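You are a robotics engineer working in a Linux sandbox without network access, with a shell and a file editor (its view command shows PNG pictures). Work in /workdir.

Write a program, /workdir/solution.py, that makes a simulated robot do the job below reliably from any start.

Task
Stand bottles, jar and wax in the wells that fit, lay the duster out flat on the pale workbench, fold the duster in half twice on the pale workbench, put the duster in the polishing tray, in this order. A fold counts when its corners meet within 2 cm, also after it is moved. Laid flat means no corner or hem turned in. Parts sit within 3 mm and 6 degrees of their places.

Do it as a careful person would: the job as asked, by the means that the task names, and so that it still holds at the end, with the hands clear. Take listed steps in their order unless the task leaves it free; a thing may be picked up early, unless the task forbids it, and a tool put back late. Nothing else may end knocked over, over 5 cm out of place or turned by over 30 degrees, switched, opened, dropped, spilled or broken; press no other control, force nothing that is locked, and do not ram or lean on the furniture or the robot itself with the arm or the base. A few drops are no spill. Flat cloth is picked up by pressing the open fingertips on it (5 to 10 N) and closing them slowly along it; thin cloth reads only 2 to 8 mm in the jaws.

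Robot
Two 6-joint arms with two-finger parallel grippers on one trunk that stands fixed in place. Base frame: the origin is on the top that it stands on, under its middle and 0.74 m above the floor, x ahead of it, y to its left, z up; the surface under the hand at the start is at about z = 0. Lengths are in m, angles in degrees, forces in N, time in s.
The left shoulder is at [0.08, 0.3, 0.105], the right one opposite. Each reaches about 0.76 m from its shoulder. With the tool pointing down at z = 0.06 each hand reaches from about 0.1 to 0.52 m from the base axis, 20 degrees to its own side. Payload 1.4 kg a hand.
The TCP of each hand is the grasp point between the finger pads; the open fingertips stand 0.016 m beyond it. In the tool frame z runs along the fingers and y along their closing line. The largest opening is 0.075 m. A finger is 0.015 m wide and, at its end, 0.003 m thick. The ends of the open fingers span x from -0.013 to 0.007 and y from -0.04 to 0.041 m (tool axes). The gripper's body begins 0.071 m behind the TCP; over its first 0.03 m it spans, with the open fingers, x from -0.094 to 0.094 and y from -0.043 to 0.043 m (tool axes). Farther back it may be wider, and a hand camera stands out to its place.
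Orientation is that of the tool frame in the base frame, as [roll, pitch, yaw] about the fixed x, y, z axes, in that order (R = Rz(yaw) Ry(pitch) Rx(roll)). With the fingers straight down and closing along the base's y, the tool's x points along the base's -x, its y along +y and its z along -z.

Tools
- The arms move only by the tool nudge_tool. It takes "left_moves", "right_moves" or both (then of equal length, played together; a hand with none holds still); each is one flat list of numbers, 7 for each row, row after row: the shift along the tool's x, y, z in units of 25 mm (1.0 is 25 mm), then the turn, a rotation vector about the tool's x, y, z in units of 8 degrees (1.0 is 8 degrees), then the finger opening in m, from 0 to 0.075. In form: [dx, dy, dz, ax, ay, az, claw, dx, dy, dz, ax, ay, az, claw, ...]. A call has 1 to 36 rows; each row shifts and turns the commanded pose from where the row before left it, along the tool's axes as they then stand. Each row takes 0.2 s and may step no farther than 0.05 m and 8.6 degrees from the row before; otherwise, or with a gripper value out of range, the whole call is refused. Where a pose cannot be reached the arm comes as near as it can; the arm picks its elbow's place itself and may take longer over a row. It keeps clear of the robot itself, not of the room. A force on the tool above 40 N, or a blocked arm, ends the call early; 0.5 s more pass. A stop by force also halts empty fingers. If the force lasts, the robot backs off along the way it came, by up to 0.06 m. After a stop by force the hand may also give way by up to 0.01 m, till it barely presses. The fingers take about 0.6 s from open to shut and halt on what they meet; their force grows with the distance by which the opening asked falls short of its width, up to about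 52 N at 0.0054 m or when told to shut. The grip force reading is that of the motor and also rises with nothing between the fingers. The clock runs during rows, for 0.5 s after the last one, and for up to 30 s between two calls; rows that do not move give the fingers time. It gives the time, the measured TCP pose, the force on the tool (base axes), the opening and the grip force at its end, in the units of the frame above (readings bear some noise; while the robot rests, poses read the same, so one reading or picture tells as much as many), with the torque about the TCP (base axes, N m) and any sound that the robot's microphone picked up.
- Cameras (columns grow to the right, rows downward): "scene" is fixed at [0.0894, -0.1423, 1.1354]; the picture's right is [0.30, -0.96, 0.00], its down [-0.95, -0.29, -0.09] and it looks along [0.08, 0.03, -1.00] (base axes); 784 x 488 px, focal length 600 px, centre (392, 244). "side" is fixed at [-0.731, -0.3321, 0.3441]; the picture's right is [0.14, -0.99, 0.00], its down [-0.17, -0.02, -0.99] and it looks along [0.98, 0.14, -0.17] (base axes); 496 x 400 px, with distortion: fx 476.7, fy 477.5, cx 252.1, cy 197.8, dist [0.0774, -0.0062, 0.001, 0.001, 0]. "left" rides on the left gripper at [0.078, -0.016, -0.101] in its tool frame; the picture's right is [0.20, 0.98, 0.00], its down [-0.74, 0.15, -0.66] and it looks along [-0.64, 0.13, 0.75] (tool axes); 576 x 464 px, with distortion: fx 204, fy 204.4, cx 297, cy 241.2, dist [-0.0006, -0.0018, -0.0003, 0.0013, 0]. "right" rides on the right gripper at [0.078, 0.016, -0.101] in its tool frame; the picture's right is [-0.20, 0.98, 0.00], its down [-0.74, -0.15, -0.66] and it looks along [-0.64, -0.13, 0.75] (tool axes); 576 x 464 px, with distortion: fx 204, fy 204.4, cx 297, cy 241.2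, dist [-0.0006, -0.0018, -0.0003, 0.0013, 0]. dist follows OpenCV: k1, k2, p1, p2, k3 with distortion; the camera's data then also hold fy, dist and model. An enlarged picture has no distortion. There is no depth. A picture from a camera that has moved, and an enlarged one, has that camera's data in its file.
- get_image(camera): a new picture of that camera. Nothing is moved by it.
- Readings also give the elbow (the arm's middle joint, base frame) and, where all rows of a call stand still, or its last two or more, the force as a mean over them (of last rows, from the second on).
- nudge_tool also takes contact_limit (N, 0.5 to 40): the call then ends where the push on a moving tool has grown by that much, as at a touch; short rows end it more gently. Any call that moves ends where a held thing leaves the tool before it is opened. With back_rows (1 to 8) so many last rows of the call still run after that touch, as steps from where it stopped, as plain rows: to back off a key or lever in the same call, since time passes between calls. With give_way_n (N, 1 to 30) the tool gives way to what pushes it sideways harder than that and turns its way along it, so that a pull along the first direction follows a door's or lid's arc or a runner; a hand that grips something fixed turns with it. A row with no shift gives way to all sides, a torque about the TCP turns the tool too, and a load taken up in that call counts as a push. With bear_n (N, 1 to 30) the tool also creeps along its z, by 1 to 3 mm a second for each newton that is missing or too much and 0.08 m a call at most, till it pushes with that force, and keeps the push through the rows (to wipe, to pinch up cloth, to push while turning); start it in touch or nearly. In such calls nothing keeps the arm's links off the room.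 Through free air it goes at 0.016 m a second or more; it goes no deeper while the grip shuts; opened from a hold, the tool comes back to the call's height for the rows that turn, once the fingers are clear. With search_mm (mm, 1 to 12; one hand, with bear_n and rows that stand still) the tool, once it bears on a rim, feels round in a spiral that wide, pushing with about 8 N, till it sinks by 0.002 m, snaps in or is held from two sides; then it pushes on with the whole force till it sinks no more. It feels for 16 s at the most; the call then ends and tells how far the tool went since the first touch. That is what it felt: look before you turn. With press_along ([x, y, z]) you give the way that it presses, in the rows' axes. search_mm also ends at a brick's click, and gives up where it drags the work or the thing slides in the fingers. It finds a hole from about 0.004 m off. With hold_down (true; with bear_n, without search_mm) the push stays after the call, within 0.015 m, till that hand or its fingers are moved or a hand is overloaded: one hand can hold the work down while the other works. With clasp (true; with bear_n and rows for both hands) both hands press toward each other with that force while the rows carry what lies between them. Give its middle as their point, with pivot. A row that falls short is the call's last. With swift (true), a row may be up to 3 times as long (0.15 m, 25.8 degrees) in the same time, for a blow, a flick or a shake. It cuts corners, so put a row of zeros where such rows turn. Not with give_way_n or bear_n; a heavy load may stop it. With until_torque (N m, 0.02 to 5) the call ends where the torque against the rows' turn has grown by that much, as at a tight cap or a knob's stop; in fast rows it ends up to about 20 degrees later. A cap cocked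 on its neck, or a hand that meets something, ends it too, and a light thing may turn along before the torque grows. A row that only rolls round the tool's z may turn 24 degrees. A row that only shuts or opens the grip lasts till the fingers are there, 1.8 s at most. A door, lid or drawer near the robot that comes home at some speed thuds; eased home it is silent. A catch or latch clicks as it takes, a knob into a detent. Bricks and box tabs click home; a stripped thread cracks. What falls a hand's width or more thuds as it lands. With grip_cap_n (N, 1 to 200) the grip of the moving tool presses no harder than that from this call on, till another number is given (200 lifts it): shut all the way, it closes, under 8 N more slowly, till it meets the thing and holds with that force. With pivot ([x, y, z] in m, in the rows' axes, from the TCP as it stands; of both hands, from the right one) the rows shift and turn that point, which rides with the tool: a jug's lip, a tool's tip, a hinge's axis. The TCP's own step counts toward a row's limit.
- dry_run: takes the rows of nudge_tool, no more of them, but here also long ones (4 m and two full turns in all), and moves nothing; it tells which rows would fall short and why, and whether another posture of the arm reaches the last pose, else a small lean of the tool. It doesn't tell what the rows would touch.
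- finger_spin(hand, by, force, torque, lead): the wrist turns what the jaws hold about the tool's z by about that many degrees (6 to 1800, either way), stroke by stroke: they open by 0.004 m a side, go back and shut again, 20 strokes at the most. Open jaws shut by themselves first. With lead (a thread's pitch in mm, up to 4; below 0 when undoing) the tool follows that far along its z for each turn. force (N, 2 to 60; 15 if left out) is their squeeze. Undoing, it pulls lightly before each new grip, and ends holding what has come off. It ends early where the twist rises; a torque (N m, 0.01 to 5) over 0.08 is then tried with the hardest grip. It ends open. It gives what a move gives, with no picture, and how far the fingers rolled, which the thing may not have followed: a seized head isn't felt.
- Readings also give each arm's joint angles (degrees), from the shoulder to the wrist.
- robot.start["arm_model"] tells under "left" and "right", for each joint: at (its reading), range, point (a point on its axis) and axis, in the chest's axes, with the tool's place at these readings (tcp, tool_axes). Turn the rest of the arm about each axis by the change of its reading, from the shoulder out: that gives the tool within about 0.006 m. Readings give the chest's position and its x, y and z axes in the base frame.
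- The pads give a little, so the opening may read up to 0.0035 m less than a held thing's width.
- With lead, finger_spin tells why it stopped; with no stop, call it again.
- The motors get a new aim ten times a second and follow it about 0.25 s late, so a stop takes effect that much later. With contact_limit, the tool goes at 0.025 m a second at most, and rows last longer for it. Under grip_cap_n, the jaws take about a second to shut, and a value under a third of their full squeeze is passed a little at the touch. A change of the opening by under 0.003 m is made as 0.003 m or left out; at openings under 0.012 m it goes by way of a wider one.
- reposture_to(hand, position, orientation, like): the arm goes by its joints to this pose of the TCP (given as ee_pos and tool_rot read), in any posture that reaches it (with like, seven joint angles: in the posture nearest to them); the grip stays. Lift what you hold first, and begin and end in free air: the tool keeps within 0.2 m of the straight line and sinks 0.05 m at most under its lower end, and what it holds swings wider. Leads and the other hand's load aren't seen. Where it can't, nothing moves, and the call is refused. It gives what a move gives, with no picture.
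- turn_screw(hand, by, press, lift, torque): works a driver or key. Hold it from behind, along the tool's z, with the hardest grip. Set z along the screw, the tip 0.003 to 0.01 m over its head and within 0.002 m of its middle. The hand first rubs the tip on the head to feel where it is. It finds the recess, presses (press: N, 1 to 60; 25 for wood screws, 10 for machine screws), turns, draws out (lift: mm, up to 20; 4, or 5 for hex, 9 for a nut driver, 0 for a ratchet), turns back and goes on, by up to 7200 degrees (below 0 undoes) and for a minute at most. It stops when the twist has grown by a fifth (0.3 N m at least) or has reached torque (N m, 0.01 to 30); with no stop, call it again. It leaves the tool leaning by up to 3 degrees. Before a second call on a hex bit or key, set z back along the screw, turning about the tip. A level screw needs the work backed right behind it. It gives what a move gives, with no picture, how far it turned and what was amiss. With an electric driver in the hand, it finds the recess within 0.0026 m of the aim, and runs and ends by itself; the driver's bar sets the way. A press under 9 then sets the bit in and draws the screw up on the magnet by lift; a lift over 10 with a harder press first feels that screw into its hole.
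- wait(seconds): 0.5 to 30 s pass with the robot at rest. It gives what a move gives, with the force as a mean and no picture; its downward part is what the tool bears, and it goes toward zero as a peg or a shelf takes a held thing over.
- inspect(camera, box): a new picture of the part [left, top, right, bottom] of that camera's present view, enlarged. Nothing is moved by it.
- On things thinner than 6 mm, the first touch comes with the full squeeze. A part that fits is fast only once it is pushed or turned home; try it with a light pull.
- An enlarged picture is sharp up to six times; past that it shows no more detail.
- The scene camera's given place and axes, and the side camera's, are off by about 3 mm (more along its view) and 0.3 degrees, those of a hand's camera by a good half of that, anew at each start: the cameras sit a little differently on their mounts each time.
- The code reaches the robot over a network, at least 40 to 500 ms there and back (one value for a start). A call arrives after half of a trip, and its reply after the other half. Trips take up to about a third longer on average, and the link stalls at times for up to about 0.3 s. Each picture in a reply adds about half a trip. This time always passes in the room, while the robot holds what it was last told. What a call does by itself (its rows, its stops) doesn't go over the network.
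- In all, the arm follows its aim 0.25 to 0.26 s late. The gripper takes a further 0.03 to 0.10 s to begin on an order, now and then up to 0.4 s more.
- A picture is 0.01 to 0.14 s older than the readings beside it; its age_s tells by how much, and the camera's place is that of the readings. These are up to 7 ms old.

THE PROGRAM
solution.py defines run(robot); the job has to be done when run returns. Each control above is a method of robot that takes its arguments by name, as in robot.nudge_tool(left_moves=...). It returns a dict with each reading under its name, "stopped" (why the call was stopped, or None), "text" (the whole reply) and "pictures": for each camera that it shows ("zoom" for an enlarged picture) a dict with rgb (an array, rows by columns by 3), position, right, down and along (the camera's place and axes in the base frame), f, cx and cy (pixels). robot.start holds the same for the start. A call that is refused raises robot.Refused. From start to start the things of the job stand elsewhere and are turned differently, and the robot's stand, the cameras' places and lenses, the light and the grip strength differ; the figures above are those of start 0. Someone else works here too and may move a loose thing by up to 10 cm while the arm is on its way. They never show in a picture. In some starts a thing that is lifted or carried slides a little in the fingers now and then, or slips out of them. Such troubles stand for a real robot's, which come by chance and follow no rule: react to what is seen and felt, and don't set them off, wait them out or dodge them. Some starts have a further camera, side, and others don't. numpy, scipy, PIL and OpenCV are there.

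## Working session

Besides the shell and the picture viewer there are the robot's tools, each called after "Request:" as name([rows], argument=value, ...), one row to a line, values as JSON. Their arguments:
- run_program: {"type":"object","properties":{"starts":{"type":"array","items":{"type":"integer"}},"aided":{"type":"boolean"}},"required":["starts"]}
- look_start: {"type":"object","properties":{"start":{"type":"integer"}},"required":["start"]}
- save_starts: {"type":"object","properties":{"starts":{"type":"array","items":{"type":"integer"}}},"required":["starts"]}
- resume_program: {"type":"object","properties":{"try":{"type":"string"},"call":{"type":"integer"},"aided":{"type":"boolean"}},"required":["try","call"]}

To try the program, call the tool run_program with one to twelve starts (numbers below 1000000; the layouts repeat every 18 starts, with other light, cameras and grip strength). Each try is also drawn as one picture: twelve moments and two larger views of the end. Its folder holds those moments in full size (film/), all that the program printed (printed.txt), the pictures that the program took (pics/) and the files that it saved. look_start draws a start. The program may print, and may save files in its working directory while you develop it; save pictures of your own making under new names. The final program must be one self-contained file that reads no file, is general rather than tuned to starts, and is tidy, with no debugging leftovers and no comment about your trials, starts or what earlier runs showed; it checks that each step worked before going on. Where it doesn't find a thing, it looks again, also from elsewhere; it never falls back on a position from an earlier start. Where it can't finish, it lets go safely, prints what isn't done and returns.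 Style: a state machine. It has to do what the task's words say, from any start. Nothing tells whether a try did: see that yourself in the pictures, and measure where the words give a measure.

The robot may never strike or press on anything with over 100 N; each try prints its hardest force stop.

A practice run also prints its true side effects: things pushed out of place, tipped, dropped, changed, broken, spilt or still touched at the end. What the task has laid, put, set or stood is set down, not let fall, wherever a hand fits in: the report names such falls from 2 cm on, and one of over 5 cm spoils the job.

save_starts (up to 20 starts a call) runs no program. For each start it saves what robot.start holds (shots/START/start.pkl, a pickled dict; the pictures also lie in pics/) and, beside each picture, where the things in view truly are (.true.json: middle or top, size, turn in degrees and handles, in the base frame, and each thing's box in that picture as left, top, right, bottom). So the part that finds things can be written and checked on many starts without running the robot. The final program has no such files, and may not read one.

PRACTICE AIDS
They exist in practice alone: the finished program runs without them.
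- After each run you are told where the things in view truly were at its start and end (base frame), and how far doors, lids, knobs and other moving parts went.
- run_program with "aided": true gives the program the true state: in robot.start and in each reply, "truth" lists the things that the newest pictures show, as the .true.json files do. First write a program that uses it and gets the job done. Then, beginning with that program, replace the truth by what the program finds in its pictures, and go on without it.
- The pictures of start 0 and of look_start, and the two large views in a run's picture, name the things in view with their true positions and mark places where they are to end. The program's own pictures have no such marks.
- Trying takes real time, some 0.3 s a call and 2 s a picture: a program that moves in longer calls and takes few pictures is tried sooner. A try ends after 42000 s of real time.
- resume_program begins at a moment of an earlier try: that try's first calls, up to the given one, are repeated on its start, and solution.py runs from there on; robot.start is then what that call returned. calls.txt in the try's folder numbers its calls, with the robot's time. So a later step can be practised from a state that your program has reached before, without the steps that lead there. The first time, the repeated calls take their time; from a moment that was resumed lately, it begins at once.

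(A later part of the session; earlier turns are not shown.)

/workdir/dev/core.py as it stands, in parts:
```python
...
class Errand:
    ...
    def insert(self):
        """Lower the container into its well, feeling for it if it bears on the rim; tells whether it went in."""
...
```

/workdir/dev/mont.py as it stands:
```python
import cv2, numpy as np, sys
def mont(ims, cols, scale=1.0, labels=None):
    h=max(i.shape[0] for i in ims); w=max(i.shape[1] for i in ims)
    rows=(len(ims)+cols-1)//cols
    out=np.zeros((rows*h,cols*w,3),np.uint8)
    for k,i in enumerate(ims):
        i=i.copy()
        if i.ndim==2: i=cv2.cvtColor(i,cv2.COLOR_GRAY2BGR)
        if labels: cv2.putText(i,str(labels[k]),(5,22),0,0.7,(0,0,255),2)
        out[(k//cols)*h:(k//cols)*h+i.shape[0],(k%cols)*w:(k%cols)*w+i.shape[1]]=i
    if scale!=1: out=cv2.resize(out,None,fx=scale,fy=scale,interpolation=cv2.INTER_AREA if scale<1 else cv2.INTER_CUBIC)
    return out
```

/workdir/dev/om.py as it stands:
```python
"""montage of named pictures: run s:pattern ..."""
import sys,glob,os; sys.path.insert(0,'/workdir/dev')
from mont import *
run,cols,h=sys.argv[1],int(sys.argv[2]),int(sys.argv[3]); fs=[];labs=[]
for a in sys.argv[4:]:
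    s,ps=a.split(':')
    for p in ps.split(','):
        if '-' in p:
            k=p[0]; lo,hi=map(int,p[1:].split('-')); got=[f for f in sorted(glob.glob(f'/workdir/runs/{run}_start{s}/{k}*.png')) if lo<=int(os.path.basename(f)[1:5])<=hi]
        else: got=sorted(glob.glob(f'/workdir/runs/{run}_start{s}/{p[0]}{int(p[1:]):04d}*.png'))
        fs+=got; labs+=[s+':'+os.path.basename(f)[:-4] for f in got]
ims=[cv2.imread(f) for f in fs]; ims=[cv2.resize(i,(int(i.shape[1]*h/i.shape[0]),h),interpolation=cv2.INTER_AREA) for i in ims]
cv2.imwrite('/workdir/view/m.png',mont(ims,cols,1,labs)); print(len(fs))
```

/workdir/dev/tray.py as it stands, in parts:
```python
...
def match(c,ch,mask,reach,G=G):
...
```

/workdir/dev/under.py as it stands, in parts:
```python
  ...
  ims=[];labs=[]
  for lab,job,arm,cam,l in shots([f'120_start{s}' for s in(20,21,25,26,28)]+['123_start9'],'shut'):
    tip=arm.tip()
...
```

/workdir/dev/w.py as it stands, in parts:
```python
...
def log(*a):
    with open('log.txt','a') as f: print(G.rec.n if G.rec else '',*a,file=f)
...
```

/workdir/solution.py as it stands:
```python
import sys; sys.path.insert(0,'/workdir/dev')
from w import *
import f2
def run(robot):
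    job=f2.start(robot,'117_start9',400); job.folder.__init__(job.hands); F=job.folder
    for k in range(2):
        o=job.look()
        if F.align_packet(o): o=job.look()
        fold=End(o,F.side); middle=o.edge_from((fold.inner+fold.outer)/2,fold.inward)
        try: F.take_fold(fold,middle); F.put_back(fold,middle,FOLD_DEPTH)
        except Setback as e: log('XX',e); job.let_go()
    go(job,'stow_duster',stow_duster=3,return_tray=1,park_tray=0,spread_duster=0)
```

```bash
cd /workdir; cut -c1-230 runs/124_start9/log.txt; cat runs/124_start9/printed.txt | tail -5
```

```text
402 see [[401,170,1],[391,162,13],[399,175,3],[401,165,2]] 0.27 top 0.018 share 0.25 [175,179,175,173] stray 4 [2,3,4,1] whole 1 [17, 5, 5, 18, 15, 10]
402 push [('[308,94]', '[10,44]', -6.410846988837571, 0)]
411 see [[398,219,1],[389,210,13],[395,223,2],[398,214,2]] 0.27 top 0.018 share 0.25 [173,174,180,174] stray 4 [2,1,4,4] whole 1 [17, 5, 5, 18, 14, 9]
423     in [0.0749, 0.039] [319,81,19] [[398,216,1],[390,207,13],[396,220,3],[398,211,2]] tool [[-69,33,123],[-77,23,130]] d 14 17
429     shut [0.0749, 0.0019] [311,70,21] [[400,211,1],[391,199,13],[398,210,3],[399,204,2]] tool [[-79,58,116],[-87,51,125]] d 14 19
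433 XX the fingers did not get all four layers
436 see [[399,212,1],[390,199,13],[397,210,3],[399,204,2]] 0.23 top 0.026 share 0.22 [170,155,176,157] stray 10 [4,3,4,1] whole 1 [19, 3, 8, 16, 15, 6]
449     in [0.0749, 0.0397] [315,95,20] [[400,210,1],[391,197,12],[397,208,3],[399,202,2]] tool [[-75,24,100],[-82,16,108]] d 14 19
455     shut [0.0749, 0.0038] [307,84,19] [[399,202,1],[386,187,12],[395,198,3],[398,192,2]] tool [[-79,47,92],[-91,41,102]] d 16 22
459 == stow_duster t=857 wall 2070 cpu 2
462 see [[399,207,1],[386,191,13],[395,203,3],[398,197,2]] 0.24 top 0.026 share 0.22 [171,160,176,154] stray 6 [1,5,4,2] whole 1 [23, 5, 10, 18, 17, 6]
462 limit spread_duster
462 end
```

```bash
cd /workdir; python3 dev/om.py 124 4 250 9:v401-470
```

```text
10
```

View /workdir/view/m.png

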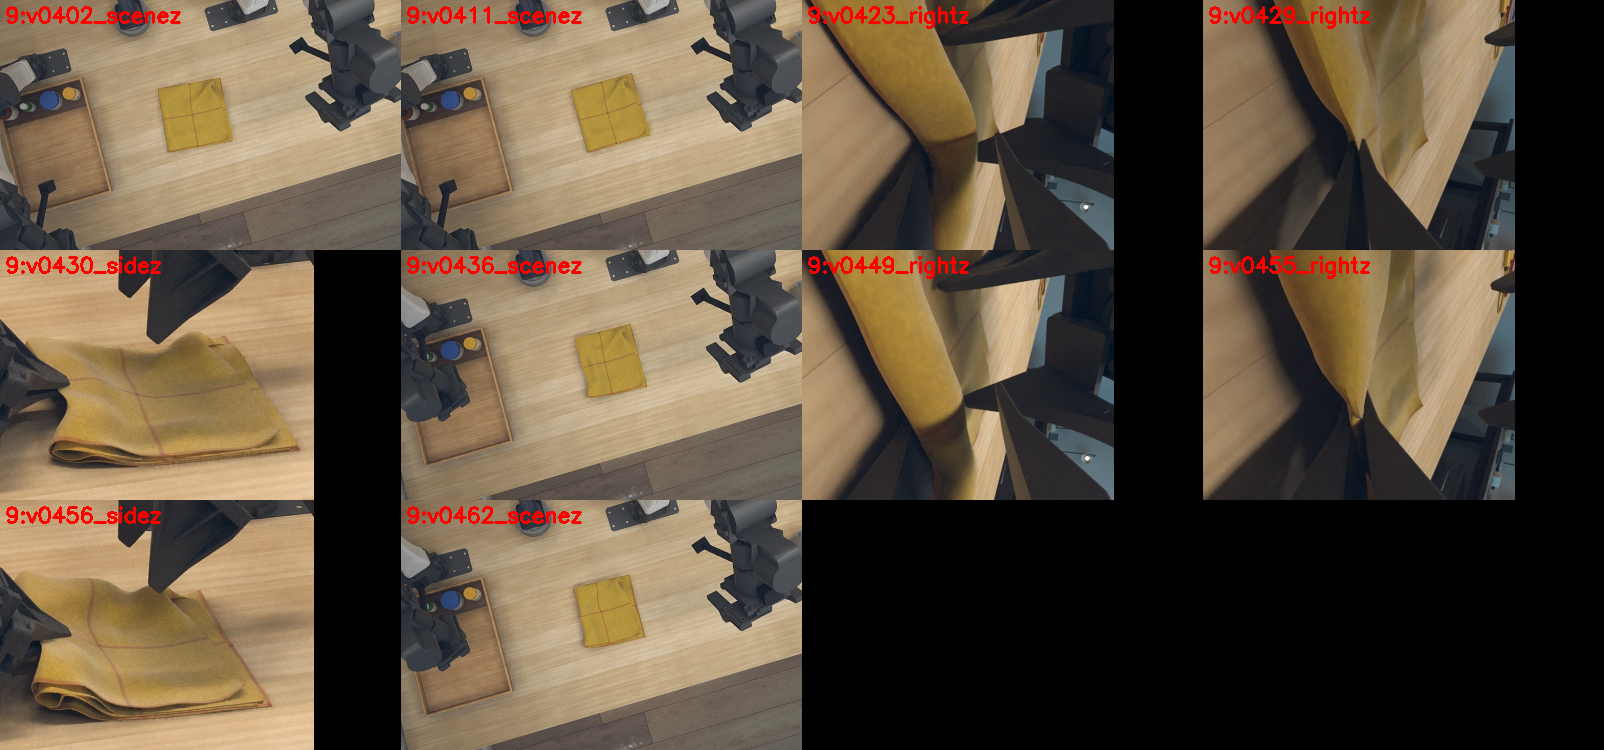

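```bash
cd /workdir; ls -l --time-style=full-iso runs/124_start9/v*.png runs/124_start9/solution.py | awk '{print $7,$9}' | cut -c1-8,19-; python3 - <<'E'
import sys,glob,re,cv2; sys.path.insert(0,'/workdir/dev')
from mont import *
fs=[];labs=[]
for d in ['118_start9','119_start9','124_start9']+[f'120_start{s}' for s in(20,21,26,28)]:
    for l in open(f'/workdir/runs/{d}/log.txt'):
        m=re.match(r'(\d+) +in \S+ \S+ \[(\d+),(-?\d+)',l)
        if m and int(m[2])<335:
            g=glob.glob(f'/workdir/runs/{d}/v{int(m[1]):04d}_*z.png')
            if g: fs.append(g[0]); labs.append(d.replace('_start',':')+':'+m[1])
ims=[cv2.imread(f) for f in fs]; ims=[cv2.resize(i,(int(i.shape[1]*270/i.shape[0]),270),interpolation=cv2.INTER_AREA) for i in ims]
cv2.imwrite('/workdir/view/m.png',mont(ims,4,1,labs)); print(len(fs))
E
```

```text
06:30:16 runs/124_start9/solution.py
06:59:11 runs/124_start9/v0402_scenez.png
06:59:44 runs/124_start9/v0411_scenez.png
07:01:15 runs/124_start9/v0423_rightz.png
07:01:58 runs/124_start9/v0429_rightz.png
07:01:59 runs/124_start9/v0430_sidez.png
07:02:21 runs/124_start9/v0436_scenez.png
07:03:42 runs/124_start9/v0449_rightz.png
07:04:24 runs/124_start9/v0455_rightz.png
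07:04:26 runs/124_start9/v0456_sidez.png
07:04:51 runs/124_start9/v0462_scenez.png
11
```

View /workdir/view/m.png

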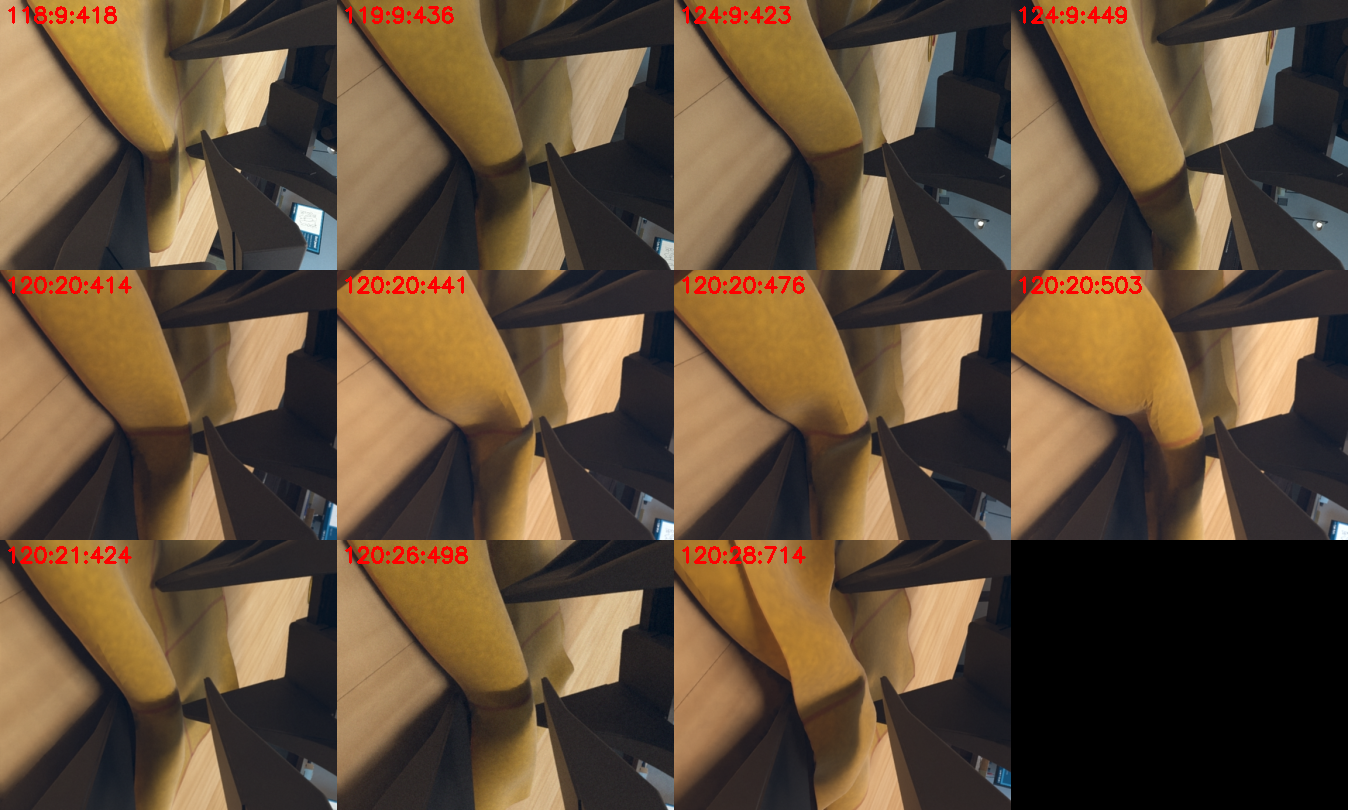

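```bash
cd /workdir; awk '$1>=398' runs/117_start9/log.txt | cut -c1-200 | head -30; grep -n "def draw_into_tray" -A32 parts_old14/85_fold.py 2>/dev/null | cut -c1-200 || ls -d parts_old*; sed -n 1,40p dev/f12.py | cut -c1-220
```

```text
400 == bring_tray t=761 wall 440 cpu 7
402 see [[401,170,1],[391,162,13],[399,175,3],[401,165,2]] 0.27 top 0.018 share 0.25 [175,179,175,173] stray 4 whole 1 [17, 5, 5, 18, 15, 10]
432 slid [283,-150] 91 front 0.563
432 == stow_duster t=805 wall 481 cpu 9
434 see [[401,170,1],[391,162,13],[399,175,3],[401,165,2]] 0.27 top 0.018 share 0.25 [175,179,175,173] stray 4 whole 1 [17, 5, 5, 18, 15, 10]
439    ! stopped in row 28 (left hand): the held thing left the tool; the commanded pose is now the measured one
443   hem [0.0026, 0.024] ['[368,31,10]', '[513,-220,299]'] [[399,182,1],[394,162,12],[397,185,3],[399,176,2]] [23, 4, 6, 24, 17, 9]
451    ! stopped in row 22 (right hand): the held thing left the tool; the commanded pose is now the measured one
452    ! stopped in row 10 (right hand): the held thing left the tool; the commanded pose is now the measured one
456   hem [0.0026, 0.0022] ['[363,33,20]', '[237,45,6]'] [[404,174,1],[397,155,12],[401,177,3],[403,168,2]] [23, 4, 6, 24, 17, 9]
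458   laid [0.0026, 0.0022] ['[380,-215,25]', '[254,-216,20]'] [[413,-69,7],[395,-88,17],[404,-67,9],[412,-73,8]] [28, 9, 4, 24, 24, 10]
460   released [0.0262, 0.0262] ['[383,-237,86]', '[252,-236,84]'] [[414,-69,7],[395,-87,17],[405,-66,9],[412,-73,8]] [28, 9, 4, 24, 23, 9]
460 == return_tray t=863 wall 732 cpu 15
463 wells ['[1,0]', '[0,0]', '[-1,0]', '[1,0]'] [283,-150] 91
464 see [[414,-69,7],[395,-87,17],[405,-66,9],[412,-73,8]] 0.25 top 0.032 share 0.24 [181,168,171,178] stray 8 whole 1 [28, 9, 4, 24, 23, 9]
476 slid [245,-6] 27 front 0.563
476 == return_tray t=891 wall 811 cpu 17
477 wells ['[0,0]', '[0,1]', '[0,1]', '[0,-1]'] [245,-7] 27
479 see [[376,-91,7],[353,-83,17],[375,-82,10],[372,-92,8]] 0.26 top 0.031 share 0.24 [169,171,179,180] stray 8 whole 1 [26, 9, 4, 23, 22, 10]
479 end
321:    def draw_into_tray(self, outline):
322-        """Take the packet by its fold, draw it over the rim, and lay it on the tray's floor."""
323-        fold = End(outline, self.side)
324-        pinches = [self.hem_pinch(self.near, fold, fold.outer - 0.021 * fold.along),
325-                   self.hem_pinch(self.far, fold, fold.inner + 0.021 * fold.along)]
326-        (x, y), span = (pinches[0].end + pinches[1].end) / 2 * [1, self.side], dist(pinches[0].end, pinches[1].end) + 0.002
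327-        goal_x, end = self.room.tray.to_base(vec(FREE_FLOOR, 0))[:2] * [1, self.side] - [0, 0.068]
328-        lift = self.abreast(x, span, [(y + 0.003, 0.03, 0), (y + 0.01, 0.06, 0)])
329-        draw = [(stop, 0.065, 0) for stop in np.linspace(y - 0.03, end + 0.03, 5)] + [(end + 0.008, 0.04, 0), (end, 0.024, 0)]
330-        course = self.abreast(goal_x, span, draw + [(end - 0.01, 0.034, 0.026), (end - 0.02, 0.05, 0.026), (end - 0.02, 0.09, 0.026)])
331-        for pinch in pinches:
332-            self.come_over(pinch)
333-            self.grip_hem(pinch)
334-        self.hands.run(self.rig.arms, lines(self.rig.arms, lift + course[:-3], 0.015, 7.5))
335-        self.release(course[-3:], 0.026)
336-
from f7 import *
def view(F,tag,hand=True):
    arm=F.far
    if hand: G.rec.inspect(camera=arm.name,box=[170,90,430,330])
    log('   ',tag,[float(a.reading('width')) for a in F.rig.arms],mm(arm.tip()),mm(corners()),gaps())
    F.rig.close_up('side',G.side['side'],np.array([vec(arm.tip()[:2]+[a,b],z) for a in(-.11,.11) for b in(-.04,.2) for z in(0,.08)]))
def face_grip(F,o,W=0.04,D=0.024):
    arm=F.far; end=End(o,F.side); mid=o.edge_from((end.inner+end.outer)/2,end.inward)
    pinches=[Pinch(F.near,mid+0.075*end.inward,end.yaw-90*F.side,lean,OPEN) for lean in np.linspace(0,RIDGE_LEAN,5)]
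    pin=pinches[-1]; F.hands.come_down([pin]); F.pin([(pin,OPEN)]*6)
    pose=functools.partial(F.spatula,end,mid,width=W)
    F.room.travel(arm,arm.joints_for(*pose(-0.035,0.035)),W)
    arm.follow([pose(-0.02,0.012),pose(-0.014,0.003)],step=0.012); arm.settle(*pose(-0.014,0.003)); view(F,'before')
    down=(pose(0,0)[1].T@-UP).tolist()
    arm.play([arm.joints_for(*pose(d,0.002)) for d in vec([-0.014]*5,np.linspace(-0.014,0.008,6))],bear_n=3,press_along=down); view(F,'half')
    z=arm.tip()[2]-0.5*W*np.sin(np.radians(60)); z=(arm.aimed()[0]-pose(0.008,0)[0])[2]
    arm.play([arm.joints_for(*pose(d,z)) for d in np.linspace(0.008,D,6)],bear_n=3,press_along=down); view(F,'in')
    widths=vec(np.arange(W-0.006,0.0125,-0.006),0,0,0)
    arm.play([arm.joints_for(*pose(D,0.004+0.15*(W-w),width=w)) for w in widths],widths); arm.hold(rows=2,grip_cap_n=40); F.unpin(pin)
    arm.follow([pose(D,0.022,width=0)],step=0.01,grip_cap_n=200); view(F,'shut'); arm.holding=True
    return end,mid
def drag(F,end,mid):
    arm=F.far; s=F.side; gx,gy=F.room.tray.to_base(vec(FREE_FLOOR,0))[:2]*[1,s]; y0=mid[1]*s; stop=gy-0.075
    st=[(mid[0],y0,0.045,-55,end.yaw,0),(gx,-0.08,0.065,-45,0,0),(gx,gy+0.12,0.075,-35,0,0),(gx,gy+0.03,0.07,-15,0,0),(gx,stop+0.03,0.055,0,0,0),(gx,stop+0.008,0.035,10,0,0),(gx,stop,0.02,10,0,0),(gx,stop-0.008,0.026,10,
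    c=grant(F.room,[[Wish(arm,vec(x,y*s,z),upright(yaw)@rot_x(s*roll),w,(2,6,10))] for x,y,z,roll,yaw,w in st]); log([ang(k[0][1]) for k in c])
    for a,b,tag in((0,2,'lifted'),(2,3,'rim'),(3,4,'over'),(4,7,'laid')):
        F.hands.run([arm],lines([arm],c[a:b],0.015,7.5)); view(F,tag,False)
    paths=lines([arm],c[7:],0.006,7.5); arm.play(paths[0],np.minimum(0.013+0.01*np.arange(len(paths[0])),0.026)); arm.holding=False; view(F,'released',False)
```

```bash
cd /workdir && wc -l parts/*.py
```

```text
   162 parts/10_base.py
   275 parts/20_arm.py
   330 parts/30_tray.py
   246 parts/40_room.py
   123 parts/50_slide.py
   176 parts/55_wells.py
   192 parts/60_cloth.py
   191 parts/70_hands.py
   205 parts/80_spread.py
   383 parts/85_fold.py
   157 parts/90_job.py
  2440 total
```

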